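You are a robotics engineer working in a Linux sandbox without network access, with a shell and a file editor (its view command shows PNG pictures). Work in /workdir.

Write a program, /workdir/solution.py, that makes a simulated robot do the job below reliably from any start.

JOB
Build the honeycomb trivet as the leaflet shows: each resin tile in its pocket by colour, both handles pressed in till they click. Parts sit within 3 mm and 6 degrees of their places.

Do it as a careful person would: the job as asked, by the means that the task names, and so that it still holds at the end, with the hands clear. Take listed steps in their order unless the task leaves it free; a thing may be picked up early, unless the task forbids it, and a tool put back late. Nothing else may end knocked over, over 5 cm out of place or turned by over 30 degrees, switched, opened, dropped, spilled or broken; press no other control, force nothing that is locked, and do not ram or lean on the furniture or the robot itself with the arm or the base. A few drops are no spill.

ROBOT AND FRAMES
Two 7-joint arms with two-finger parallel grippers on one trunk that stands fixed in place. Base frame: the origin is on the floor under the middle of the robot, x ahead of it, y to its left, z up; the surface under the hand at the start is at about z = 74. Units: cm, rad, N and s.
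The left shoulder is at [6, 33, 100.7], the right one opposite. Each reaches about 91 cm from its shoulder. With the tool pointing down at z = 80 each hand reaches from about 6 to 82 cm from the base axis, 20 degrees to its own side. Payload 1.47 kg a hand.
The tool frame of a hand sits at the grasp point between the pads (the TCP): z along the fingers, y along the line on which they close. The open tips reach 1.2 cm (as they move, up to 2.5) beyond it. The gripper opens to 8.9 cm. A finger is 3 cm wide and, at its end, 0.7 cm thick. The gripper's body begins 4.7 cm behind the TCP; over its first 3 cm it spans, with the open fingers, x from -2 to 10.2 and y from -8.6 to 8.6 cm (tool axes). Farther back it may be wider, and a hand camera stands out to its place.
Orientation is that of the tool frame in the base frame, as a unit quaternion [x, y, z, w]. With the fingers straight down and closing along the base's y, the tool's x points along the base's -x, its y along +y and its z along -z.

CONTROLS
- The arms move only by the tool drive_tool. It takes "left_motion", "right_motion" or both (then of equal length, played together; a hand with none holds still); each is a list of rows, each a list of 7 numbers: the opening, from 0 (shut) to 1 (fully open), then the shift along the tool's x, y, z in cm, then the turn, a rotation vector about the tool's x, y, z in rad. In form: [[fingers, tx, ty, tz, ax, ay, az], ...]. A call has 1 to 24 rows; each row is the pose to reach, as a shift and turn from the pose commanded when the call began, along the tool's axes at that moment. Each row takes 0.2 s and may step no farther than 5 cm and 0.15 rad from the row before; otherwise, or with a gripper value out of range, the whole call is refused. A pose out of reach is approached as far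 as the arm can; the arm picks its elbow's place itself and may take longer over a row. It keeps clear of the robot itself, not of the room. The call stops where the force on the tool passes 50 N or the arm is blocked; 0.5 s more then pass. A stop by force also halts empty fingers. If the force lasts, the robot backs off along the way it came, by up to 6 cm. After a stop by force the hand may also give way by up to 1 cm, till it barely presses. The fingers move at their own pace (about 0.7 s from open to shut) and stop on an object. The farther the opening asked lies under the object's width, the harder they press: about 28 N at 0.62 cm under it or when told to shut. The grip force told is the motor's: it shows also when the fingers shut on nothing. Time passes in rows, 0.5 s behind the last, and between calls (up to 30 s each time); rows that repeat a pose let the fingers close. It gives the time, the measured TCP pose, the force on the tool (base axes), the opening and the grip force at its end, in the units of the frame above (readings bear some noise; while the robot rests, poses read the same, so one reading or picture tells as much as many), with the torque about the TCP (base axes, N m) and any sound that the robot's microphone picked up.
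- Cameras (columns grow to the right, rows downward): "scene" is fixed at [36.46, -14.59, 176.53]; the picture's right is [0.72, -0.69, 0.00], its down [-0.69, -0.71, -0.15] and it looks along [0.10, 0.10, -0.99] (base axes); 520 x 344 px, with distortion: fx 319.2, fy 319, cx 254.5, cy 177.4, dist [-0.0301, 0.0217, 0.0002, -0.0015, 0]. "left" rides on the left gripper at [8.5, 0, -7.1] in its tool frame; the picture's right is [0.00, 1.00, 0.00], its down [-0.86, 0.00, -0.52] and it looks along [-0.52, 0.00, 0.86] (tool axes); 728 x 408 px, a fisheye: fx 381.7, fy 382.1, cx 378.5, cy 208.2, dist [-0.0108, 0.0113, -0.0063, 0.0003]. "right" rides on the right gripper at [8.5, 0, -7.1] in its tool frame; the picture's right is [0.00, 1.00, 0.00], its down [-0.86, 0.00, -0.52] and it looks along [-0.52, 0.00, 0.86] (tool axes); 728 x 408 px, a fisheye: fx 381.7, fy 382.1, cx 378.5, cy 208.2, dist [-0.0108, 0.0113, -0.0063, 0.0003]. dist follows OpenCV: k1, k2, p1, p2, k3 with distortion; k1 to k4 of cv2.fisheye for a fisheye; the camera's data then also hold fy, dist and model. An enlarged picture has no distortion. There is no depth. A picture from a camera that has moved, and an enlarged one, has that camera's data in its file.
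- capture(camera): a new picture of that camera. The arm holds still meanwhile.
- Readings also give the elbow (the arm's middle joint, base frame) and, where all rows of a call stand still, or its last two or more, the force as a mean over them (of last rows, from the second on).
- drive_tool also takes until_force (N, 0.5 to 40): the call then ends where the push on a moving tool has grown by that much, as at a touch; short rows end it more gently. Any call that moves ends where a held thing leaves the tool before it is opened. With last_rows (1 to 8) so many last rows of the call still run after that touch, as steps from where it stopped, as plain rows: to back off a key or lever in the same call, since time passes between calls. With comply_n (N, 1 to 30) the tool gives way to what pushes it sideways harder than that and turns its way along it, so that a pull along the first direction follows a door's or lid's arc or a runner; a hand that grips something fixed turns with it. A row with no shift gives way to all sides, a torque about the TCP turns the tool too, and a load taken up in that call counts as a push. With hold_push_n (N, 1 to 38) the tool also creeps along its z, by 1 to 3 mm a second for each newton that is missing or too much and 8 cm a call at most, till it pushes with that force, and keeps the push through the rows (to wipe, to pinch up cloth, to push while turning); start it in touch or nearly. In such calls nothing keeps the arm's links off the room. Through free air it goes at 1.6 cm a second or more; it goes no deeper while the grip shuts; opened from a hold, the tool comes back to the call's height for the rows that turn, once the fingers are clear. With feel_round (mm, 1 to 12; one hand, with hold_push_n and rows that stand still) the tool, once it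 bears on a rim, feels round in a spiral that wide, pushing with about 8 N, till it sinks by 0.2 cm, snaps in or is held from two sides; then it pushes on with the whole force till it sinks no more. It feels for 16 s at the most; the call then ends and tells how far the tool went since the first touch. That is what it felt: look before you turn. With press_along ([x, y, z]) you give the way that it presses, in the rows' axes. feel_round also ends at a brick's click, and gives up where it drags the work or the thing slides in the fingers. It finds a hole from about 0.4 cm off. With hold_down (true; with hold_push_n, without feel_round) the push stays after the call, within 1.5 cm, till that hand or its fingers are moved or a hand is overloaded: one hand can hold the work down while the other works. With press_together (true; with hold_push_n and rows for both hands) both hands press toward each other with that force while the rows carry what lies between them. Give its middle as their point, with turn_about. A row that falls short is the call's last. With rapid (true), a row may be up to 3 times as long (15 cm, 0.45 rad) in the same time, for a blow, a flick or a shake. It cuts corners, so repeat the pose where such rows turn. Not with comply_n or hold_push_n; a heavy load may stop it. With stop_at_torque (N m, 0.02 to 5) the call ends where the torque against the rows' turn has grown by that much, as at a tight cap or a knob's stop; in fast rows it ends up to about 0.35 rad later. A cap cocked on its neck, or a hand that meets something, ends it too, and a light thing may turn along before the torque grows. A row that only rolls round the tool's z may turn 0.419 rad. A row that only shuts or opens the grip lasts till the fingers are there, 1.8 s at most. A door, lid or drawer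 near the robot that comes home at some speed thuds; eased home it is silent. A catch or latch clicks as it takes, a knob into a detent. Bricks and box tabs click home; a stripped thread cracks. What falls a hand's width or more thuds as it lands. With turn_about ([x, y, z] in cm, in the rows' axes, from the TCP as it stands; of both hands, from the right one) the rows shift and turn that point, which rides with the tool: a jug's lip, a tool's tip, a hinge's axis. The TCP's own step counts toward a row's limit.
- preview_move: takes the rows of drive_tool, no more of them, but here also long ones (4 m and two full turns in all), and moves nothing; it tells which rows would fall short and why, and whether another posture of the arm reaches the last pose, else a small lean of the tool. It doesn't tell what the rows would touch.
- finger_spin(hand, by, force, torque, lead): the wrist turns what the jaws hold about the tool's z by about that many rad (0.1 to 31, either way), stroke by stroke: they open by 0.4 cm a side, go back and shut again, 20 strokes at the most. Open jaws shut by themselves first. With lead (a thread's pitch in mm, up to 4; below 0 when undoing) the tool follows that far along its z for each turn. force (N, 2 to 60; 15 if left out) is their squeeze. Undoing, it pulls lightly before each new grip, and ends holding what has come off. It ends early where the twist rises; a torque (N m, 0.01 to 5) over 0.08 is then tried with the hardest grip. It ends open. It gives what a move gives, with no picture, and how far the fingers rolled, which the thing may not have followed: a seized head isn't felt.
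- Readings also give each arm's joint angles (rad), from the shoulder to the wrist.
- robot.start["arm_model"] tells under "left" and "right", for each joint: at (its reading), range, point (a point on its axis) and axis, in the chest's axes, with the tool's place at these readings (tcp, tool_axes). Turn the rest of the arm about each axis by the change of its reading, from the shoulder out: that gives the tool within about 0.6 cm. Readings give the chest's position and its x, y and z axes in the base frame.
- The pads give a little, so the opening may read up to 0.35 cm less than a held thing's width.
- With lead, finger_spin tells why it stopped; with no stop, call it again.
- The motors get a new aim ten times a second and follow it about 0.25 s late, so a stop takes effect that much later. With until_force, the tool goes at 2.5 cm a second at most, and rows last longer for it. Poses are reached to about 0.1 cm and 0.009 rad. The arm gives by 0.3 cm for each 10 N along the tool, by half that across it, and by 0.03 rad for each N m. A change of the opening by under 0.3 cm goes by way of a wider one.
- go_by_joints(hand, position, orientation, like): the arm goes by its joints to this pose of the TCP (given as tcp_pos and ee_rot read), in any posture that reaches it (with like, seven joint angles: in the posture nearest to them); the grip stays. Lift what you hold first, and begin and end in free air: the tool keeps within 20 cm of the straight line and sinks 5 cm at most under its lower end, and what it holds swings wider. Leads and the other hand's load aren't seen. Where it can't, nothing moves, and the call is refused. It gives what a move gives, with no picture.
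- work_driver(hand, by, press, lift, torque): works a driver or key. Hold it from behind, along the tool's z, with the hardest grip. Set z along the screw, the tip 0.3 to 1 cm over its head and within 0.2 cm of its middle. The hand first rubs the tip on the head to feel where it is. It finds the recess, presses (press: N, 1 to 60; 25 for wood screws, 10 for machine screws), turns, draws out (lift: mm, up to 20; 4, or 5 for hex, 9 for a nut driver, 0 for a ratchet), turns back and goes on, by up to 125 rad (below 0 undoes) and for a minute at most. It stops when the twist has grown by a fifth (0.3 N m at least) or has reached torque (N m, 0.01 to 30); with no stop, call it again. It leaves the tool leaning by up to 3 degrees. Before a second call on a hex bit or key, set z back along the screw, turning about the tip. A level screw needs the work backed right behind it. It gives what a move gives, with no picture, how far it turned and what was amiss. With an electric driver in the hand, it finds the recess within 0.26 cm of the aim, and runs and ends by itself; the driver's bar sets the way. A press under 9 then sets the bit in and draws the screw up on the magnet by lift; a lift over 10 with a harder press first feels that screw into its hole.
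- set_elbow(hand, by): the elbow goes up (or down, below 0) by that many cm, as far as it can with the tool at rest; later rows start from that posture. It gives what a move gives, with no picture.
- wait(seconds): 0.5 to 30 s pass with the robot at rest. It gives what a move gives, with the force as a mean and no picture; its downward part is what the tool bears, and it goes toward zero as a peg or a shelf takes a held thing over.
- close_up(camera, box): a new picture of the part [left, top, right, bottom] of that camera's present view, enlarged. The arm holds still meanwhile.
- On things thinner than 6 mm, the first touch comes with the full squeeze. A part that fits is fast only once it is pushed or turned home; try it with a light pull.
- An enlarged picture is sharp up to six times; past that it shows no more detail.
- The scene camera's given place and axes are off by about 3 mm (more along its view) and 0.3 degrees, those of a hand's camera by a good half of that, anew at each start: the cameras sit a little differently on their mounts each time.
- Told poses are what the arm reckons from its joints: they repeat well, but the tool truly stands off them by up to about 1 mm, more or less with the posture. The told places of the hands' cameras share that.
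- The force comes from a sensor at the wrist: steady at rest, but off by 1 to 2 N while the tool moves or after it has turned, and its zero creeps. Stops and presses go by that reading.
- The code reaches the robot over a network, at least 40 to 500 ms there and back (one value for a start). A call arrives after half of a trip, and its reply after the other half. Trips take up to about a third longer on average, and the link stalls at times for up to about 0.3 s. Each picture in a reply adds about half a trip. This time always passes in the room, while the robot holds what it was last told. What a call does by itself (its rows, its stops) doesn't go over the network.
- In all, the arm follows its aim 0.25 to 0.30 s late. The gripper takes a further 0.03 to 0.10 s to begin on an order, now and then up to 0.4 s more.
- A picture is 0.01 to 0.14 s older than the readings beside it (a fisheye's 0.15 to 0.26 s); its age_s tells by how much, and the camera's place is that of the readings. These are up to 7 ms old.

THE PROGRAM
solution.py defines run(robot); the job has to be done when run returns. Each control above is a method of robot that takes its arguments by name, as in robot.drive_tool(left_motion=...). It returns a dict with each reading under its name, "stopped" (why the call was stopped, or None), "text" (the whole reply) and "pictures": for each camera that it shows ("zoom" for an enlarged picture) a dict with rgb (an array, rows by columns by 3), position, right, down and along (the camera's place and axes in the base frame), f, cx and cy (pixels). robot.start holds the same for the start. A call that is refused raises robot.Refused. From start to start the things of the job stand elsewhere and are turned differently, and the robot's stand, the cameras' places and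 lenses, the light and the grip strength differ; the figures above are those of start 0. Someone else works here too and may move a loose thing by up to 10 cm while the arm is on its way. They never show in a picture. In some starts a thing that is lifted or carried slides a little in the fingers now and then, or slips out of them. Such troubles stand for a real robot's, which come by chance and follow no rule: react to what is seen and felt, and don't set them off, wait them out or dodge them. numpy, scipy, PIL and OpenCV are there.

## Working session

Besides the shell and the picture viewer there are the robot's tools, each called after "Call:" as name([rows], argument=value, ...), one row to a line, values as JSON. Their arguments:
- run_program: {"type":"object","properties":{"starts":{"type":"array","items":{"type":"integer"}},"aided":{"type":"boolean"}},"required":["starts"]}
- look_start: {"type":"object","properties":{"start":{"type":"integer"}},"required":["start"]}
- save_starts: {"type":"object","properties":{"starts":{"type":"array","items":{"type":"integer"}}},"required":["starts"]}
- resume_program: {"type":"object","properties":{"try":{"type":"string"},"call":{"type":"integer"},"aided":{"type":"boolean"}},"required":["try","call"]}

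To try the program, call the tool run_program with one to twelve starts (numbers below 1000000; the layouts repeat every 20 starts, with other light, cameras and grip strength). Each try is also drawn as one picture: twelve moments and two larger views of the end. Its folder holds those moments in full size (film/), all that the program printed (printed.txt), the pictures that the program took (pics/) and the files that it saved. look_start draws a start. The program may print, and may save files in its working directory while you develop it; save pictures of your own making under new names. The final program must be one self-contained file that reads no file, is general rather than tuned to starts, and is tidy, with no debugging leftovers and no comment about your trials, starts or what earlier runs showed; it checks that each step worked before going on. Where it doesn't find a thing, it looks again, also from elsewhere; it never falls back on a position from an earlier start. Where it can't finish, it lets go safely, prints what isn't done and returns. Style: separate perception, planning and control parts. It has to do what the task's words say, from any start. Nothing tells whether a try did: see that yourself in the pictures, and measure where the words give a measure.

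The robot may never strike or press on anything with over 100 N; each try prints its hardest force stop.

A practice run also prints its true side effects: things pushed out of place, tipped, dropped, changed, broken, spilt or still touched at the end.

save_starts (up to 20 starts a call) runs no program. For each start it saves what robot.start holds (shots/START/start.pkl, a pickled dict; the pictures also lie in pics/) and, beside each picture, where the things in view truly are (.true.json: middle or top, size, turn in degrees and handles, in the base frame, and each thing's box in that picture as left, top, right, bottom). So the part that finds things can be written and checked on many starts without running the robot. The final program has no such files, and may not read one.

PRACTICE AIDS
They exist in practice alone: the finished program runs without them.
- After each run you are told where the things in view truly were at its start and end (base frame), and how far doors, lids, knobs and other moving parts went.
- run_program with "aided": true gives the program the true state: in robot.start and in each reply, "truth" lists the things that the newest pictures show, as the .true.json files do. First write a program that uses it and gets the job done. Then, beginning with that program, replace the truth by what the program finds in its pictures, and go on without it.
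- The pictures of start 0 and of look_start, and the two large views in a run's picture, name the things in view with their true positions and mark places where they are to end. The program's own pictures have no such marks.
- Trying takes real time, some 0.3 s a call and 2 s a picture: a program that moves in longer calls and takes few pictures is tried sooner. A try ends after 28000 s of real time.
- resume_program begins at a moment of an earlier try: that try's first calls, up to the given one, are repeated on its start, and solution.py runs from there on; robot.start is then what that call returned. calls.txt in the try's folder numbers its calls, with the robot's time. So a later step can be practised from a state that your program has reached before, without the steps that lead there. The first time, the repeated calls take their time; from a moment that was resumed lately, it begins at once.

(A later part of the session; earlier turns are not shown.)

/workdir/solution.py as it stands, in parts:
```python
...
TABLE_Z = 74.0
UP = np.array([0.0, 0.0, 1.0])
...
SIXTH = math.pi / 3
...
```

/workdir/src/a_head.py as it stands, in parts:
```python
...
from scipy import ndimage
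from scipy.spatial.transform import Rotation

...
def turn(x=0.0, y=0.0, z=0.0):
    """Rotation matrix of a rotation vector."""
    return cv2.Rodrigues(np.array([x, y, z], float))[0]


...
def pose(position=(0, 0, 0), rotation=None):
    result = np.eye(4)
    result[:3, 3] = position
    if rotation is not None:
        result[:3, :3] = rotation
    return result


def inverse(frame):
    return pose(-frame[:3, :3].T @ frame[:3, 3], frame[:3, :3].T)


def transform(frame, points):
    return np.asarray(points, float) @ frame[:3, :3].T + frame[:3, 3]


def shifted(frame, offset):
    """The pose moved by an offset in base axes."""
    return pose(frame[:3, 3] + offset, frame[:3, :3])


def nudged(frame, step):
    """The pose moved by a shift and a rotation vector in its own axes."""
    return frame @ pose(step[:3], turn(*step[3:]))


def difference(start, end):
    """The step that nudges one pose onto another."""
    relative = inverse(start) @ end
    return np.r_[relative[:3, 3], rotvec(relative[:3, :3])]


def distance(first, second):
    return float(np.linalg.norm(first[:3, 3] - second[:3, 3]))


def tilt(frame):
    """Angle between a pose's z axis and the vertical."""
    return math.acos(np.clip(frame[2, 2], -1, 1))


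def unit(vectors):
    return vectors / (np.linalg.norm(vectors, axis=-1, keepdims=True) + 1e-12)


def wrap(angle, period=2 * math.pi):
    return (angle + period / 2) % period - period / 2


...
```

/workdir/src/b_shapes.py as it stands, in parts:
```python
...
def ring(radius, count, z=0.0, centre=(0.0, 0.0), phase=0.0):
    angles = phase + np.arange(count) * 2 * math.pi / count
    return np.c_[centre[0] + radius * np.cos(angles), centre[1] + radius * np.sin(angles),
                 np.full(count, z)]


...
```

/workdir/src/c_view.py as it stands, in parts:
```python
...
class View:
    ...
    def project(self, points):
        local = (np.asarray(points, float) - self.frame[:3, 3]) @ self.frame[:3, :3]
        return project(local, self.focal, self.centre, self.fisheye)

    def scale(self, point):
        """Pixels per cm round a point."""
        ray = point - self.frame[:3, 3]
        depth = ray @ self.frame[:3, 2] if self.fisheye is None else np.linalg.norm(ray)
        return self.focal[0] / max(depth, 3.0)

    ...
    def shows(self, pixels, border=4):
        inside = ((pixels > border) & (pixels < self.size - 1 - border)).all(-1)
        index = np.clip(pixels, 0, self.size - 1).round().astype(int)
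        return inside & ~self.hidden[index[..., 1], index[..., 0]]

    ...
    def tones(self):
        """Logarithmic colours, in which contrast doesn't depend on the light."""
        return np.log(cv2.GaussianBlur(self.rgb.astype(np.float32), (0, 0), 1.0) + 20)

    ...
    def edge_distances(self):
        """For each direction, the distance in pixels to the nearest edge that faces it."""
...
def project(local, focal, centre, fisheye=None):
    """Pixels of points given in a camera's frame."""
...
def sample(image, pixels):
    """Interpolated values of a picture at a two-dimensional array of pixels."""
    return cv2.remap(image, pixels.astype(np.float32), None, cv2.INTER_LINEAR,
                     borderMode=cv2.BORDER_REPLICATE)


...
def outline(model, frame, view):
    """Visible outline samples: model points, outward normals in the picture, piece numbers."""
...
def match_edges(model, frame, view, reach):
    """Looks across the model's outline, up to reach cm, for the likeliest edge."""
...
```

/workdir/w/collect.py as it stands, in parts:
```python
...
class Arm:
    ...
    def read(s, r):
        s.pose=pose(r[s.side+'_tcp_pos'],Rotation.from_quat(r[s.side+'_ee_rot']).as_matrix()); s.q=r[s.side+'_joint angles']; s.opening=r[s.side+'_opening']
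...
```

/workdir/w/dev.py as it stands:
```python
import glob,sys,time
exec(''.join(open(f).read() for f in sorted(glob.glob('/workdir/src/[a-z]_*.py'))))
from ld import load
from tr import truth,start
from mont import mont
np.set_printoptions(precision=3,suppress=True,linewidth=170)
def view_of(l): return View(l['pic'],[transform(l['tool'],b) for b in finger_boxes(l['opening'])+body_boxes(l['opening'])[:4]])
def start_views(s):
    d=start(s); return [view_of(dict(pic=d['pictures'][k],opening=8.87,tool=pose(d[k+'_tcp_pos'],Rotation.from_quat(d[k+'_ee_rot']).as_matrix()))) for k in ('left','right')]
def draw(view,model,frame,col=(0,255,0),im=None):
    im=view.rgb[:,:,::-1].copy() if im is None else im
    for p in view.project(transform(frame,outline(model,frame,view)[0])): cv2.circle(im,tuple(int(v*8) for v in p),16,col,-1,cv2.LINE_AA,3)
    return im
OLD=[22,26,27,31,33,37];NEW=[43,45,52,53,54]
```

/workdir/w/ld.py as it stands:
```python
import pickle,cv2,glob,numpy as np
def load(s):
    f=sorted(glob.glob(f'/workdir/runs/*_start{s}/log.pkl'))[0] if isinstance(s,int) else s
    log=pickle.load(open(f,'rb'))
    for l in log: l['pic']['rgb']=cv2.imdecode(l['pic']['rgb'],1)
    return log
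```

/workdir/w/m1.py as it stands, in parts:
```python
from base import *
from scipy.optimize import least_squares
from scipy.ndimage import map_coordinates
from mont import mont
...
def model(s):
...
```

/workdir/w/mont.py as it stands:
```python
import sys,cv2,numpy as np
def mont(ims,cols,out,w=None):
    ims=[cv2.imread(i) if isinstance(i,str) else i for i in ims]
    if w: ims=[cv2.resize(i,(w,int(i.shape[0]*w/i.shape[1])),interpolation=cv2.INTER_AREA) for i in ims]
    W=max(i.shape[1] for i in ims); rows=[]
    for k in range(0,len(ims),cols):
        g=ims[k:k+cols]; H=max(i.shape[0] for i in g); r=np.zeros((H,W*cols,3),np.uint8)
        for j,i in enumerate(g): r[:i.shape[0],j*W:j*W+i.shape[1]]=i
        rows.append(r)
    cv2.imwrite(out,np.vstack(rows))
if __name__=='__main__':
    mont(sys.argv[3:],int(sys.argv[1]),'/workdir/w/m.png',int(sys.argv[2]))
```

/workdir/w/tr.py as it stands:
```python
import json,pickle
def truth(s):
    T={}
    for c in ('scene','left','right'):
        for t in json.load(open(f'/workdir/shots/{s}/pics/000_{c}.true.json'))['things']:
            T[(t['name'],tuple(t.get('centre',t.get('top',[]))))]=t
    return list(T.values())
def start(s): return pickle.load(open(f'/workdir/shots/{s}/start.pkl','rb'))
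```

View /workdir/w/m.png

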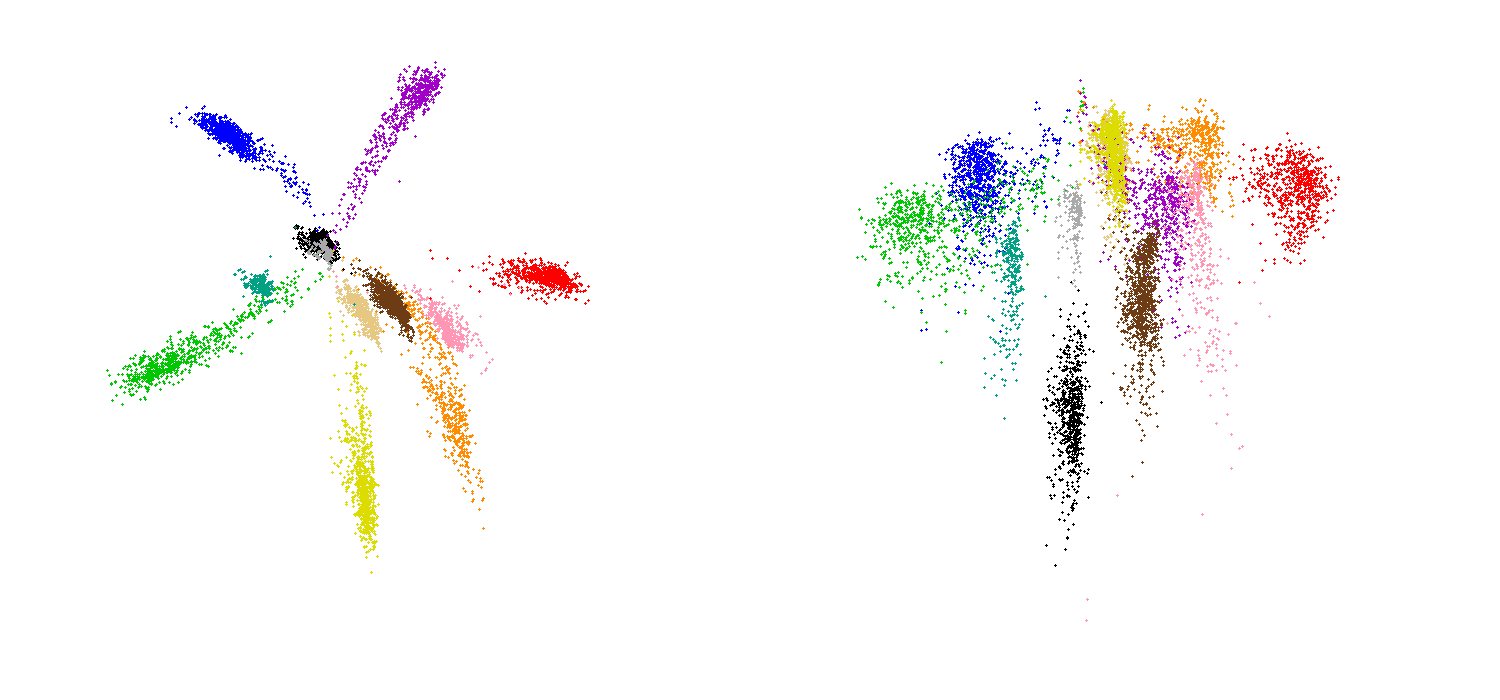

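```bash
cd /workdir/src; cat > d_find.py <<'E'

# ---- Colours -----------------------------------------------------------------

# Hue and its tolerance in degrees, range of saturation, range of brightness.
PAINTS = {
    "red": (-7, 15, (0.5, 3), (-2, 2)), "orange": (-55, 13, (0.66, 3), (-2, 2)),
    "yellow": (-83, 11, (0.58, 3), (-2, 2)), "green": (-145, 16, (0.58, 3), (-2, 2)),
    "blue": (130, 20, (0.33, 3), (-2, 2)), "purple": (62, 20, (0.25, 3), (-2, 2)),
    "black": (0, 360, (-1, 0.19), (-9, -0.55)), "walnut": (-38, 12, (0.22, 0.55), (-9, -0.08)),
    "wood": (-66, 17, (0.15, 0.58), (-0.8, 2)),
}


def likeness(features, paint):
    """From 0 to 1, how well pixel features agree with a paint."""
    hue, tolerance, saturations, lights = PAINTS[paint]

    def within(value, low, high, soft):
        return np.clip(np.minimum(value - low, high - value) / soft + 0.5, 0, 1)

    red, blue, light = np.moveaxis(features, -1, 0)
    off = wrap(np.degrees(np.arctan2(blue, red)) - hue, 360)
    return (within(off, -tolerance, tolerance, 5) * within(np.hypot(red, blue), *saturations, 0.08)
            * within(light, *lights, 0.25)).astype(np.float32)


@dataclass
class Part:
    """A loose part: its model, its paint, and spots on it that show that paint."""
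    name: str
    model: Model
    paint: str
    spots: np.ndarray

    @property
    def is_tile(self):
        return self.model is TILE

    def solid(self, frame):
        return [transform(frame, piece) for piece in self.model.pieces]

    def paint_shares(self, frame, views):
        """For each view that shows the part, how much of it has the right colour."""
        shares = []
        for view in views:
            pixels = view.project(transform(frame, self.spots))
            shown = view.shows(pixels)
            if shown.sum() >= 3:
                shares.append(likeness(sample(view.features, pixels[None, shown]), self.paint).mean())
        return shares or [0.0]


TILES = {colour: Part(f"{colour} tile", TILE, colour, np.vstack([ring(1.8, 12), ring(0.8, 4)]))
         for colour in COLOURS}
WALNUT = Part("handle", HANDLE, "walnut", box(np.linspace(-4.5, 4.5, 13), (0,), (-BAR_HEIGHT / 2,)))


# ---- Rough places from pictures of the whole table ---------------------------

class Grid:
    """A level raster over the table; rows run along x, columns along y."""

    def __init__(self, xs, ys, cell):
        self.origin, self.cell = np.array([xs[0], ys[0]], float), cell
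        self.xy = np.stack(np.meshgrid(np.arange(*xs, cell), np.arange(*ys, cell), indexing="ij"), -1)
        self.shape = self.xy.shape[:2]

    def pixels(self, view, z):
        return view.project(np.dstack([self.xy, np.full(self.shape, z)]))

    def cells(self, points):
        index = ((points[..., :2] - self.origin) / self.cell).round().astype(int)
        index = np.clip(index, 0, np.array(self.shape) - 1)
        return index[..., 0], index[..., 1]

    def blend(self, views, images, z):
        """The images laid onto the plane at height z and averaged; steep views count more."""
        total, weight = np.zeros(self.shape), np.zeros(self.shape)
        for view, image in zip(views, images):
            pixels = self.pixels(view, z)
            slant = ((self.xy - view.frame[:2, 3]) ** 2).sum(2) / (view.frame[2, 3] - z) ** 2
            share = view.shows(pixels) / (1 + slant) ** 2
            total += share * sample(image, pixels)
            weight += share
        return (total / (weight + 0.02)).astype(np.float32)

    def stamp(self, radius, yaw=0.0):
        """Coordinates, in a turned frame, of a square kernel's cells."""
        steps = np.arange(-round(radius / self.cell), round(radius / self.cell) + 1) * self.cell
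        x, y = np.meshgrid(steps, steps, indexing="ij")
        return x * math.cos(yaw) + y * math.sin(yaw), y * math.cos(yaw) - x * math.sin(yaw)


TABLE = Grid((20, 96), (-62, 66), 0.25)


def mean_over(image, mask):
    return cv2.filter2D(image, -1, (mask / mask.sum()).astype(np.float32),
                        borderType=cv2.BORDER_CONSTANT)


def best_places(layers, count, apart):
    """The best-scoring poses among (score map, z, yaw) layers, with their scores."""
    scores, heights, yaws = (np.full(TABLE.shape, -9.0) for _ in range(3))
    for score, z, yaw in layers:
        better = score > scores
        scores[better], heights[better], yaws[better] = score[better], z, yaw
    places = []
    for _ in range(count):
        cell = np.unravel_index(scores.argmax(), TABLE.shape)
        places.append((scores[cell], pose((*TABLE.xy[cell], heights[cell]), turn(z=yaws[cell]))))
        scores[np.linalg.norm(TABLE.xy - TABLE.xy[cell], axis=2) < apart] = -9
    return places


def tile_layers(part, views):
    images = [likeness(view.features, part.paint) for view in views]
    radius = np.hypot(*TABLE.stamp(5))
    for z in TABLE_Z + np.array([2.0, 2.9, 4.0, 5.5]):
        seen = TABLE.blend(views, images, z)
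        yield mean_over(seen, radius < 2.4) - mean_over(seen, (radius > 3.3) & (radius < 4.5)), z, 0


def handle_layers(part, views):
    images = [likeness(view.features, part.paint) for view in views]
    for z in TABLE_Z + np.array([1.0, 1.9, 3.0, 4.2, 5.3]):
        seen = TABLE.blend(views, images, z)
        for yaw in np.arange(24) * math.pi / 24:
            x, y = TABLE.stamp(7, yaw)
            halves = [mean_over(seen, (abs(x - middle) < 2.4) & (abs(y) < 0.6)) for middle in (-2.4, 2.4)]
            around = (abs(x) < 6.5) & (abs(y) < 2.6) & ((abs(x) > 5.4) | (abs(y) > 1.5))
            yield np.minimum(*halves) - mean_over(seen, around), z + BAR_HEIGHT / 2, yaw


def spot_part(part, views):
    """Rough poses at which something has the part's colour and size, best first."""
    layers = tile_layers if part.is_tile else handle_layers
    return [frame for score, frame in best_places(layers(part, views), 5, 4.0) if score > 0.25]


def spot_base(views):
    """The base's pose: a wooden slab of its size with dark rims and holes."""
    z = TABLE_Z + BASE_HEIGHT
    wood = TABLE.blend(views, [likeness(view.features, "wood") for view in views], z)
    lines = TABLE.blend(views, [np.minimum(cv2.morphologyEx(
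        view.tones[..., 1], cv2.MORPH_BLACKHAT, np.ones((13, 13))), 0.4) for view in views], z)

    def layers():
        for yaw in np.arange(72) * math.pi / 72:
            x, y = TABLE.stamp(16, yaw)
            pocket = np.min([np.max([abs((x - px) * math.sin(a) + (y - py) * math.cos(a))
                                     for a in (0, SIXTH, -SIXTH)], 0)
                             for px, py in POCKETS.values()], 0)
            hole = np.hypot(abs(x) - HOLE_X, abs(y) - LEG_X)
            face = ((abs(x) < BASE_HALF[0] - 0.3) & (abs(y) < BASE_HALF[1] - 0.3)
                    & (pocket > 3) & (hole > 0.9))
            marks = mean_over(lines, abs(pocket - 2.35) < 0.2) + mean_over(lines, hole < 0.4)
            yield mean_over(wood, face) + 3 * marks - 6 * mean_over(lines, face), z, yaw

    fits = [fit(BASE, frame, views, (1, 1, 0.05, 0.001, 0.001, 0.1), (0.6, 0.5, 0.3, 0.3))
            for _, frame in best_places(layers(), 3, 3.0)]
    return max(fits, key=lambda found: found.support).frame


def tall_things(views):
    """Points on what stands higher than the parts do: edges on which the views agree."""
    grid = Grid((24, 100), (-66, 70), 0.4)
    images = []
    for view in views:
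        detail = cv2.GaussianBlur(view.tones, (0, 0), 1.5) - cv2.GaussianBlur(view.tones, (0, 0), 6)
        power = cv2.GaussianBlur((detail ** 2).sum(2), (0, 0), 6)
        images.append(detail / np.sqrt(power + 0.03 ** 2)[..., None])
    views = [copy.copy(view) for view in views]
    for view in views:
        view.hidden = ndimage.maximum_filter(view.hidden, 21)
    heights = TABLE_Z + np.r_[np.arange(0, 12, 0.4), np.arange(12, 20, 0.3)]
    scores = []
    for z in heights:
        total, power, count = np.zeros((*grid.shape, 3)), np.zeros(grid.shape), np.zeros(grid.shape)
        for view, image in zip(views, images):
            pixels = grid.pixels(view, z)
            shown = view.shows(pixels) & (np.linalg.norm(grid.xy - view.frame[:2, 3], axis=2) < 48)
            seen = sample(image, pixels) * shown[..., None]
            total, power, count = total + seen, power + (seen ** 2).sum(2), count + shown
        shared = ((total ** 2).sum(2) - power) / np.maximum(count - 1, 2.5)
        scores.append(cv2.GaussianBlur(shared, (0, 0), 1.5)
                      / cv2.GaussianBlur(power + 0.1 * count + 0.1, (0, 0), 1.5))
    best = np.argmax(scores, 0)
    tall = (np.max(scores, 0) > 0.58) & (heights[best] > TABLE_Z + 5.8)
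    labels, _ = ndimage.label(tall)
    tall &= np.bincount(labels.ravel())[labels] >= 25
    return np.c_[grid.xy[tall], heights[best][tall]]


# ---- Exact poses from close pictures -----------------------------------------

def seed_poses(part, rough):
    """The ways in which a part may rest near a rough pose."""
    place = rough[:3, 3]
    if part.is_tile:
        leans = [np.eye(3)] + [turn(*axis) for axis in ring(0.28, 6)]
        return [pose(place + UP * dz, lean @ turn(z=yaw)) for dz in (-0.8, 0, 0.8)
                for lean in leans for yaw in np.arange(6) * SIXTH / 6]
    middle = transform(rough, (0, 0, -BAR_HEIGHT / 2))
    heading = math.atan2(rough[1, 0], rough[0, 0])
    return [pose(middle + UP * dz, turn(z=heading + yaw) @ turn(y=pitch) @ turn(x=roll))
            @ pose((0, 0, BAR_HEIGHT / 2))
            for dz in (-0.7, 0, 0.7) for yaw in (-0.1, 0, 0.1) for pitch in (-0.14, 0, 0.14)
            for roll in np.arange(4) * math.pi / 2]


def slide_seed(part, seed, views, paints, radius):
    """Slides a pose over the table to where edges and colour fit best: (score, pose)."""
    steps = np.arange(-radius, radius + 0.01, 0.2)
    shifts = box(steps, steps, (0,))
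    on_edges, on_paint, count = np.zeros(len(shifts)), np.zeros(len(shifts)), 0
    for view, paint in zip(views, paints):
        points, normals, _ = (values[::2] for values in outline(part.model, seed, view))
        moves = view.project(seed[:3, 3] + shifts) - view.project(seed[:3, 3])
        pixels = view.project(transform(seed, np.vstack([points, part.spots]))) + moves[:, None]
        columns, rows = np.moveaxis(np.clip(pixels + 0.5, 0, view.size - 1).astype(int), -1, 0)
        bins = (np.arctan2(normals[:, 1], normals[:, 0]) * EDGE_BINS / math.pi).round().astype(int)
        n = len(points)
        gaps = view.edge_distances[bins % EDGE_BINS, rows[:, :n], columns[:, :n]]
        on_edges += np.maximum(1 - gaps / (0.4 * view.scale(seed[:3, 3])), 0).sum(1)
        on_paint += paint[rows[:, n:], columns[:, n:]].mean(1) / len(views)
        count += n
    scores = on_edges / max(count, 20) + 0.5 * on_paint
    return scores.max(), shifted(seed, shifts[scores.argmax()])


def convincing(part, found, views):
    return (found.support > 0.55 and found.length > 12
            and max(part.paint_shares(found.frame, views)) > 0.45)


def locate_part(part, rough, views, radius=2.0):
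    """The part's exact pose near a rough one, or None if it isn't there."""
    paints = [likeness(view.features, part.paint) for view in views]
    seeds = sorted((slide_seed(part, seed, views, paints, radius) for seed in seed_poses(part, rough)),
                   key=lambda seed: -seed[0])
    spread = (1, 1, 1, 0.3, 0.3, 0.3)
    best = max((fit(part.model, frame, views, spread) for _, frame in seeds[:10]),
               key=lambda found: found.support)
    best = fit(part.model, best.frame, views, spread, (0.2, 0.15, 0.1))
    return best if convincing(part, best, views) else None

E
cd ../w; cat > t1.py <<'E'
from dev import *
ims=[]
for s in NEW:
    log=load(s); V=[view_of(l) for l in log if l['tag']=='survey']; T=truth(s%20)
    t0=time.time(); b=spot_base(V); tb=[t for t in T if 'trivet base' in t['name']][0]
    print(s,'base',b[:3,3]-tb['centre'],wrap(math.degrees(math.atan2(b[1,0],b[0,0]))-tb['yaw'],180),round(time.time()-t0,1))
    out=[]
    for p in list(TILES.values())+[WALNUT]:
        t0=time.time(); pl=best_places((tile_layers if p.is_tile else handle_layers)(p,V),2 if p.is_tile else 4,4)
        ts=[t for t in T if t['name'].startswith(p.paint) and ('resin' in t['name'] or 'walnut' in t['name'])]
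        out.append(p.paint+' '+' '.join(f"{sc:.2f}({min(np.linalg.norm(f[:2,3]-t['centre'][:2]) for t in ts):.1f})" for sc,f in pl))
    print('  ',' | '.join(out),round(time.time()-t0,1))
    t0=time.time(); P=tall_things(V); print('   tall',len(P),time.time()-t0)
    im=np.dstack([TABLE.blend(V,[v.rgb[...,k].astype(np.float32) for v in V],76) for k in (2,1,0)]).astype(np.uint8).copy()
    for p,r,c in zip(P,*TABLE.cells(P)): im[r:r+2,c:c+2]=cv2.applyColorMap(np.uint8([[(p[2]-79)*16]]),cv2.COLORMAP_JET)[0,0]
    ims.append(im[::-1,::-1])
mont(ims,3,'m.png')
E
python3 t1.py
```

```text
43 base [-0.172 -0.22   1.302] 0.11095177244129673 2.7
   yellow 0.98(0.4) 0.42(45.0) | orange 0.35(0.6) 0.13(68.0) | blue 0.90(0.2) 0.74(82.2) | red 0.97(0.3) 0.39(44.9) | purple 0.97(0.2) 0.34(41.4) | black 0.92(0.4) 0.88(101.2) | green 0.75(0.1) 0.30(48.9) | walnut 0.95(0.3) 0.86(0.5) 0.27(21.5) 0.24(16.3) 3.5
   tall 514 7.037964582443237
45 base [-0.082 -0.044  1.353] -0.0810713396169831 2.5
   yellow 0.98(0.2) 0.43(41.3) | orange 0.66(0.1) 0.14(4.1) | blue 0.95(0.2) 0.74(83.6) | red 0.96(0.3) 0.46(41.2) | purple 0.97(0.2) 0.42(41.8) | black 0.93(0.3) 0.76(103.9) | green 0.59(0.3) 0.33(55.1) | walnut 0.96(0.3) 0.91(0.3) 0.34(26.0) 0.33(3.8) 3.2
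   tall 241 6.370511770248413
52 base [0.089 0.029 1.343] -0.15787171387603394 2.5
   yellow 0.87(0.4) 0.33(45.4) | orange 0.45(0.4) 0.14(4.2) | blue 0.95(0.2) 0.93(78.7) | red 0.97(0.5) 0.34(46.0) | purple 0.72(0.2) 0.29(42.9) | black 0.88(0.5) 0.58(82.1) | green 0.32(0.3) 0.27(52.2) | walnut 0.82(0.2) 0.42(42.6) 0.39(2.8) 0.30(40.8) 3.3
   tall 1532 6.570322751998901
53 base [0.009 0.072 1.056] 0.3680492491824623 2.4
   yellow 0.82(0.2) 0.39(32.3) | orange 0.53(0.3) 0.16(4.3) | blue 0.85(0.3) 0.72(85.0) | red 0.98(0.3) 0.39(29.5) | purple 0.90(0.1) 0.34(39.3) | black 0.79(109.7) 0.69(0.1) | green 0.71(0.2) 0.29(37.2) | walnut 0.94(0.5) 0.93(0.3) 0.26(25.8) 0.24(31.5) 3.2
   tall 511 6.467653274536133
54 base [-0.09  -0.136  1.153] -0.38609889889502824 2.5
   yellow 0.96(0.2) 0.40(32.0) | orange 0.97(0.1) 0.19(4.1) | blue 0.97(0.2) 0.52(69.7) | red 0.93(0.5) 0.34(15.7) | purple 0.77(0.2) 0.32(40.7) | black 0.93(0.1) 0.50(77.9) | green 0.86(0.4) 0.30(32.5) | walnut 0.80(0.5) 0.76(0.2) 0.22(21.3) 0.19(30.1) 3.1
   tall 1503 6.068379878997803
```

View /workdir/w/m.png

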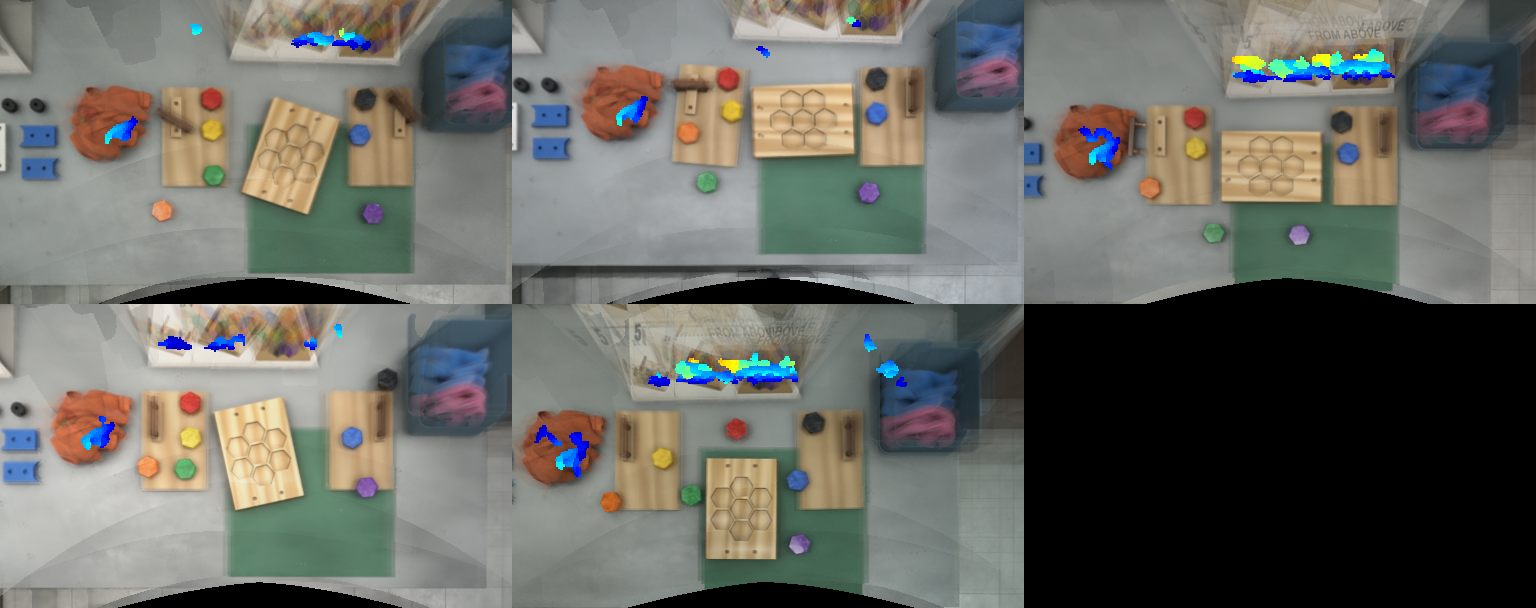

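```bash
cd /workdir/w; cat > col2.py <<'E'
from dev import *
A=[]
for s in list(range(20))+NEW:
    V=start_views(s)[1:] if s<20 else [view_of(l) for l in load(s) if l['tag']=='survey' and l['side']=='right']
    c=np.array([t for t in truth(s%20) if 'walnut' in t['name'] and t['centre'][1]<0][0]['centre']); c=np.round((c-[1.8,1,0])/5)*5+[1.8,1,0]
    bx,by=c[0]+7.2,c[1]-16.5
    for v in V:
        P=[box([bx-10.5],by+np.array([-5,0,5]),[77,80,82])]*int(v.frame[0,3]<bx-18)+[box(bx+np.array([-6,0,6]),[by+10],[77,80,82])]*int(v.frame[1,3]>by+18)
        if P: u=v.project(np.vstack(P));A+=list(sample(v.features,u[None])[0][v.shows(u)])
A=np.array(A);B=np.c_[np.degrees(np.arctan2(A[:,1],A[:,0]))%360,np.hypot(A[:,0],A[:,1]),A[:,2]]
print(len(A),np.percentile(B,[1,5,25,50,75,95,99],0))
E
python3 col2.py; cat > t2.py <<'E'
from dev import *
ims=[]
for s in map(int,sys.argv[1:]):
    log=load(s); T=truth(s%20); L=[l for l in log if 'resin' in l['tag'] or 'walnut' in l['tag']]; out=[]; rng=np.random.default_rng(s)
    for a,b in zip(L[::2],L[1::2]):
        V=[view_of(a),view_of(b)]; p=TILES.get(a['tag'].split()[0],WALNUT)
        t=[t for t in T if t['name']==a['tag'] and (t['centre'][1]>5)==(a['side']=='left')][0]; c=np.array(t['centre'])
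        ro=pose(c+[0,0,1 if p.is_tile else (1.9 if t['tilt']<30 else .7)]+rng.uniform(-.5,.5,3),turn(z=math.radians(t['yaw']+90)+rng.uniform(-.08,.08)))
        if not p.is_tile and t['tilt']>30: ro[:3,:3]=turn(z=math.radians({2:-7,7:18,11:-17,12:-5}[s%20]))
        t0=time.time(); f=locate_part(p,ro,V); dt=time.time()-t0
        if f is None: out.append(p.paint+' NONE'); ims+=[v.rgb[:,:,::-1] for v in V]; continue
        e=transform(f.frame,(0,0,-1 if p.is_tile else -1.9))-c
        out.append(f"{p.paint[:3]} s{f.support:.2f} p{max(p.paint_shares(f.frame,V)):.1f} e{np.linalg.norm(e):.1f} t{math.degrees(tilt(f.frame))-t['tilt']:.0f}")
        if f.support<.7 or (not p.is_tile and t['tilt']>30): ims+=[draw(v,p.model,f.frame) for v in V]
    print(s,' | '.join(out),round(dt,1))
if ims: mont(ims,4,f'm{sys.argv[1]}.png',380)
E
export OMP_NUM_THREADS=1 OPENBLAS_NUM_THREADS=1; python3 t2.py 22 26 27 31 33 37 & python3 t2.py 43 45 52 53 54; wait
```

```text
516 [[148.419   0.047  -1.122]
 [149.805   0.131  -0.972]
 [154.506   0.211  -0.695]
 [159.049   0.248  -0.589]
 [164.072   0.29   -0.497]
 [176.619   0.345  -0.407]
 [283.26    0.395  -0.337]]
43 red s0.82 p1.0 e0.1 t0 | ora s0.83 p1.0 e0.3 t1 | gre s0.88 p1.0 e0.2 t1 | yel s0.97 p1.0 e0.2 t1 | wal s0.72 p1.0 e0.2 t2 | blu s0.94 p1.0 e0.2 t1 | bla s0.84 p1.0 e0.3 t1 | pur s0.96 p1.0 e0.2 t1 | wal s0.74 p1.0 e0.2 t1 1.0
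45 red s0.95 p1.0 e0.3 t1 | ora s0.85 p1.0 e0.3 t1 | gre s0.87 p1.0 e0.2 t1 | yel s0.94 p1.0 e0.3 t1 | wal s0.74 p1.0 e0.7 t3 | blu s0.96 p1.0 e0.2 t0 | bla s0.81 p1.0 e0.2 t1 | pur s0.91 p1.0 e0.1 t0 | wal s0.69 p1.0 e0.2 t0 0.9
52 red s0.85 p1.0 e0.3 t1 | ora s0.78 p1.0 e0.3 t5 | gre s0.93 p1.0 e0.3 t0 | yel s0.70 p1.0 e0.3 t4 | wal s0.75 p0.9 e0.4 t1 | blu s0.99 p1.0 e0.1 t1 | bla s0.97 p1.0 e0.1 t1 | pur s0.99 p1.0 e0.1 t0 | wal s0.76 p1.0 e0.2 t1 1.0
53 red s0.78 p1.0 e0.3 t1 | ora s0.89 p1.0 e0.4 t1 | gre s0.64 p1.0 e0.3 t5 | yel s0.82 p1.0 e0.3 t1 | wal s0.62 p1.0 e0.3 t0 | blu s0.97 p1.0 e0.1 t1 | bla s0.82 p1.0 e0.1 t0 | pur s0.99 p1.0 e0.1 t0 | wal s0.85 p1.0 e0.2 t1 1.0
54 red s0.88 p1.0 e0.1 t0 | ora s0.94 p1.0 e0.0 t-0 | gre s0.94 p1.0 e0.1 t1 | yel s0.94 p1.0 e0.1 t0 | wal s0.86 p1.0 e0.0 t0 | blu s1.00 p1.0 e0.4 t-1 | bla s0.86 p1.0 e0.4 t1 | pur s0.93 p1.0 e0.4 t1 | wal s0.85 p1.0 e0.4 t1 1.0
22 red s0.86 p1.0 e0.4 t1 | ora s0.86 p0.8 e0.2 t0 | gre s0.92 p1.0 e0.4 t1 | yel s0.92 p1.0 e0.3 t0 | wal s0.71 p0.7 e0.2 t2 | blu s0.83 p1.0 e0.3 t1 | bla s0.84 p1.0 e0.2 t1 | pur s0.86 p1.0 e0.2 t1 | wal s0.70 p1.0 e0.2 t0 1.0
26 red s0.93 p1.0 e0.3 t1 | ora s0.81 p1.0 e0.2 t1 | gre s0.82 p1.0 e0.3 t2 | yel s0.91 p1.0 e0.2 t1 | wal s0.78 p1.0 e0.3 t1 | blu s0.76 p1.0 e0.3 t1 | bla s0.60 p1.0 e0.3 t5 | pur s0.85 p1.0 e0.2 t-0 | wal s0.62 p1.0 e0.3 t5 0.9
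27 red s0.97 p1.0 e0.3 t0 | ora s0.99 p1.0 e0.3 t0 | green NONE | yel s0.99 p1.0 e0.4 t1 | wal s0.79 p1.0 e0.3 t3 | blu s0.97 p1.0 e0.2 t0 | bla s0.90 p1.0 e0.2 t0 | pur s0.96 p1.0 e0.2 t1 | wal s0.68 p1.0 e0.2 t1 0.9
31 red s0.79 p1.0 e0.2 t1 | ora s0.75 p1.0 e0.2 t5 | gre s0.77 p0.5 e0.3 t3 | yel s0.79 p1.0 e0.3 t1 | wal s0.64 p0.9 e0.2 t-2 | blu s0.93 p1.0 e0.3 t1 | bla s0.98 p1.0 e0.2 t1 | pur s0.97 p1.0 e0.3 t1 | wal s0.86 p1.0 e0.2 t0 0.9
33 red s0.96 p1.0 e0.3 t0 | ora s0.92 p1.0 e0.3 t1 | gre s0.82 p1.0 e0.3 t1 | yel s0.83 p1.0 e0.3 t0 | wal s0.71 p1.0 e0.4 t0 | blu s0.63 p1.0 e0.3 t5 | bla s0.67 p1.0 e0.3 t3 | pur s0.81 p1.0 e0.3 t1 | wal s0.82 p1.0 e0.4 t0 0.9
37 red s0.66 p1.0 e0.2 t-6 | ora s0.84 p1.0 e0.3 t1 | green NONE | yel s0.79 p1.0 e0.3 t5 | wal s0.70 p1.0 e0.2 t0 | blu s0.96 p1.0 e0.3 t1 | bla s0.84 p1.0 e0.3 t0 | pur s0.97 p1.0 e0.3 t0 | wal s0.91 p0.9 e0.3 t1 1.0
```

```bash
cd /workdir/src; python3 - <<'E'
s=open('d_find.py').read()
a=s.index('# Hue and its'); b=s.index('@dataclass\nclass Part')
s=s[:a]+'''# Shades of each paint: hue and its tolerance in degrees, range of saturation, range of
# brightness. A second shade is the same paint paled by the lamp's glare.
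ANY = (-9, 9)
PAINTS = {
    "red": [(-7, 15, (0.5, 9), ANY), (-7, 15, (0.25, 9), (0.15, 9))],
    "orange": [(-55, 13, (0.66, 9), ANY), (-43, 11, (0.36, 9), (0.2, 9))],
    "yellow": [(-83, 11, (0.58, 9), ANY), (-85, 9, (0.35, 9), (0.2, 9))],
    "green": [(-145, 16, (0.58, 9), ANY), (-138, 16, (0.25, 9), (-0.05, 9))],
    "blue": [(130, 20, (0.33, 9), ANY), (120, 25, (0.2, 9), (0.1, 9))],
    "purple": [(62, 20, (0.2, 9), ANY)],
    "black": [(0, 360, (-9, 0.19), (-9, -0.55))],
    "walnut": [(-38, 12, (0.22, 0.55), (-9, -0.08))],
    "wood": [(-66, 17, (0.15, 0.58), (-0.8, 9))],
    "laundry": [(160, 30, (0.14, 9), (-9, -0.25)), (130, 20, (0.25, 9), ANY), (25, 22, (0.15, 9), ANY)],
}


def likeness(features, paint):
    """From 0 to 1, how well pixel features agree with a paint."""
    def within(value, low, high, soft):
        return np.clip(np.minimum(value - low, high - value) / soft + 0.5, 0, 1)

    red, blue, light = np.moveaxis(features, -1, 0)
    angle, saturation = np.degrees(np.arctan2(blue, red)), np.hypot(red, blue)
    return np.max([within(wrap(angle - hue, 360), -tolerance, tolerance, 5)
                   * within(saturation, *saturations, 0.08) * within(light, *lights, 0.2)
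                   for hue, tolerance, saturations, lights in PAINTS[paint]], 0).astype(np.float32)


'''+s[b:]
s=s.replace('''def tall_things(views):''','''def basket_points(views):
    """Points over the laundry basket at its rim's height; it is too plain for stereo."""
    seen = TABLE.blend(views, [likeness(view.features, "laundry") for view in views], TABLE_Z)
    radius = np.hypot(*TABLE.stamp(4))
    area = cv2.morphologyEx((seen > 0.7).astype(np.uint8), cv2.MORPH_CLOSE,
                            (radius < 1.0).astype(np.uint8))
    area = cv2.morphologyEx(ndimage.binary_fill_holes(area).astype(np.uint8), cv2.MORPH_OPEN,
                            (radius < 3.5).astype(np.uint8))
    for contour in cv2.findContours(area, cv2.RETR_EXTERNAL, cv2.CHAIN_APPROX_SIMPLE)[0]:
        cv2.fillConvexPoly(area, cv2.convexHull(contour), 1)
    return np.c_[TABLE.xy[area > 0], np.full((area > 0).sum(), TABLE_Z + BASKET_HEIGHT)]


def tall_things(views):''')
s=s.replace('''def spot_part(part, views):
    """Rough poses at which something has the part's colour and size, best first."""
    layers = tile_layers if part.is_tile else handle_layers
    return [frame for score, frame in best_places(layers(part, views), 5, 4.0) if score > 0.25]
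''','''def spot_part(part, views, base):
    """Rough poses of things with the part's colour and size; likely ones near the base first."""
    layers = tile_layers if part.is_tile else handle_layers
    places = [(score - 0.02 * max(distance(frame, base) - 40, 0), frame)
              for score, frame in best_places(layers(part, views), 8, 4.0)]
    return [frame for score, frame in sorted(places, key=lambda place: -place[0]) if score > 0.25]
''')
s+='''
def calibrate(views, base):
    """From pictures of the base: how the camera really sits on its mount, and the base's pose."""
    free = (1, 1, 1, 0.05, 0.05, 0.1)
    fits = [fit(BASE, fit(BASE, base, [view], LEVEL).frame, [view], free, (0.15, 0.1, 0.08))
            for view in views]
    if min(found.support for found in fits) < 0.5:
        return None
    seen = [inverse(view.frame) @ found.frame for view, found in zip(views, fits)]
    level = pose((*base[:2, 3], TABLE_Z + BASE_HEIGHT), turn(z=heading(base)))
    noise = (0.03, 0.03, 0.04, 0.002, 0.002, 0.001)
    spread = (0.2, 0.2, 0.25, 0.004, 0.004, 0.004, 9, 9, 0.03, 1e-4, 1e-4, 9)

    def errors(step):
        return np.concatenate([difference(nudged(level, step[6:]), nudged(view.told, step[:6]) @ it)
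                               / noise for view, it in zip(views, seen)] + [step / spread])

    result = least_squares(errors, np.zeros(12), x_scale=spread)
    if abs(result.fun).max() > 8:
        return None
    return nudged(np.eye(4), result.x[:6]), nudged(level, result.x[6:])

'''
s=s.replace("    heading = math.atan2(rough[1, 0], rough[0, 0])\n","").replace("turn(z=heading + yaw)","turn(z=heading(rough) + yaw)")
s=s.replace("(1, 1, 0.05, 0.001, 0.001, 0.1)","LEVEL")
s=s.replace("TABLE = Grid((20, 96), (-62, 66), 0.25)\n","TABLE = Grid((20, 96), (-62, 66), 0.25)\nBASKET_HEIGHT = 10.0\nLEVEL = (1, 1, 0.05, 3e-4, 3e-4, 0.1)     # spread of a pose that lies flat on the table\n")
open('d_find.py','w').write(s)
s=open('a_head.py').read()
s=s.replace("from scipy.spatial","from scipy.optimize import least_squares\nfrom scipy.spatial").replace('''def unit(''','''def heading(frame):
    """Direction of a pose's x axis, seen from above."""
    return math.atan2(frame[1, 0], frame[0, 0])


def unit(''')
open('a_head.py','w').write(s)
E
cd ../w; cat > t3.py <<'E'
from dev import *
ims=[];G=[]
for s in OLD+NEW:
    log=load(s); tb=[t for t in truth(s%20) if 'trivet base' in t['name']][0]
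    b=pose(np.add(tb['centre'],(0,0,1.3)),turn(z=math.radians(tb['yaw'])))
    for side in ('left','right'):
        V=[view_of(l) for l in log if l['tag']=='base' and l['side']==side]
        r=calibrate(V,b)
        if r is None: print(s,side,None);continue
        C,B=r
        for v in V: v.frame=v.told@C
        F=[fit(BASE,B,[v],LEVEL,(.2,.1,.08)) for v in V]
        print(s,side[0],difference(np.eye(4),C),(B-b)[:3,3].round(2),[round(f.support,2) for f in F],np.max([abs(f.frame-B)[:3,3] for f in F],0))
    xy=np.stack(np.meshgrid(np.arange(-13,13,.1),np.arange(9,-9,-.1),[0.]),-1)[:,:,0]
    G.append(sample(V[0].rgb,V[0].project(transform(B,xy)))[:,:,::-1])
    if s in NEW:
        V=[view_of(l) for l in log if l['tag']=='survey'];P=basket_points(V)
        print('   basket',P[:,0].min(),P[:,0].max(),P[:,1].max(),[t['centre'] for t in truth(s%20) if 'three' in t['name']])
mont(G,6,'m.png')
E
python3 t3.py
```

```text
22 left None
22 right NoneTraceback (most recent call last):
  File "/workdir/w/t3.py", line 15, in <module>
    G.append(sample(V[0].rgb,V[0].project(transform(B,xy)))[:,:,::-1])
                                                    ^
NameError: name 'B' is not defined. Did you mean: 'b'?
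```

View /workdir/w/m.png

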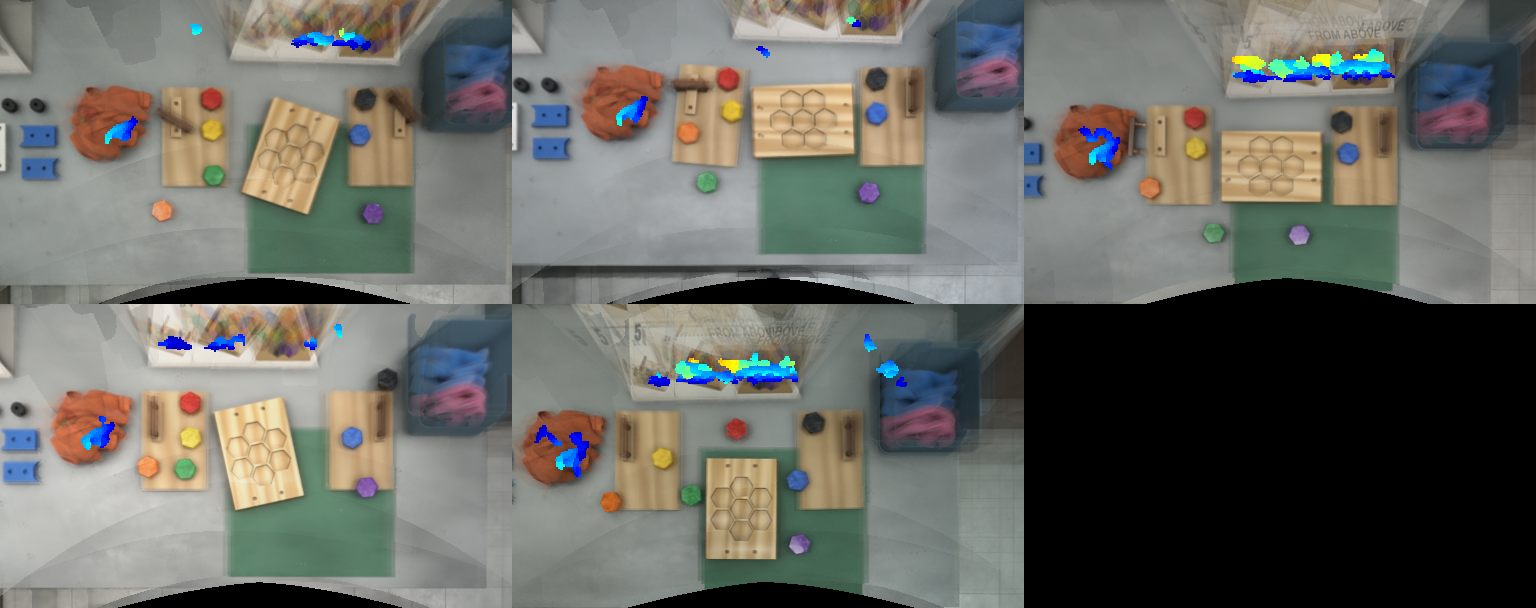

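```bash
cd /workdir/w; cat > t3b.py <<'E'
from dev import *
ims=[]
for s in (22,53):
    log=load(s); tb=[t for t in truth(s%20) if 'trivet base' in t['name']][0]
    b=pose(np.add(tb['centre'],(0,0,1.3)),turn(z=math.radians(tb['yaw'])))
    for v in [view_of(l) for l in log if l['tag']=='base']:
        f0=fit(BASE,b,[v],LEVEL); f=fit(BASE,f0.frame,[v],(1,1,1,.05,.05,.1),(.15,.1,.08))
        print(round(f0.support,2),round(f.support,2),difference(b,f.frame))
        m=match_edges(BASE,f.frame,v,.1); im=v.rgb[:,:,::-1].copy()
        for p,w,e in zip(m.edges,m.weights,m.errors(f.frame)): cv2.circle(im,tuple(p.round().astype(int)),2,(255*int(abs(e)>1),int(255*w),int(255*(1-w))),-1)
        ims.append(im)
mont([ims[k] for k in (0,4)],2,'m.png')
E
python3 t3b.py
```

```text
0.48 0.49 [ 0.065 -0.344  0.184  0.003  0.     0.001]
0.45 0.45 [ 0.215 -0.226  0.172  0.002  0.001  0.001]
0.45 0.45 [ 0.103  0.212  0.188  0.001 -0.001  0.001]
0.49 0.5 [-0.045 -0.189 -0.117  0.002  0.001  0.002]
0.45 0.45 [-0.15  -0.155 -0.151  0.001 -0.001  0.002]
0.48 0.47 [-0.033  0.206 -0.12  -0.003 -0.     0.002]
0.48 0.48 [ 0.167  0.043 -0.313 -0.001 -0.001  0.005]
0.42 0.42 [ 0.098  0.19  -0.377 -0.001 -0.001  0.005]
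0.45 0.46 [-0.115  0.298 -0.389  0.002  0.001  0.006]
0.47 0.47 [ 0.076 -0.091  0.065  0.002  0.001  0.006]
0.41 0.4 [-0.002 -0.049  0.09   0.004 -0.     0.007]
0.45 0.45 [-0.022  0.227  0.025  0.001 -0.005  0.006]
```

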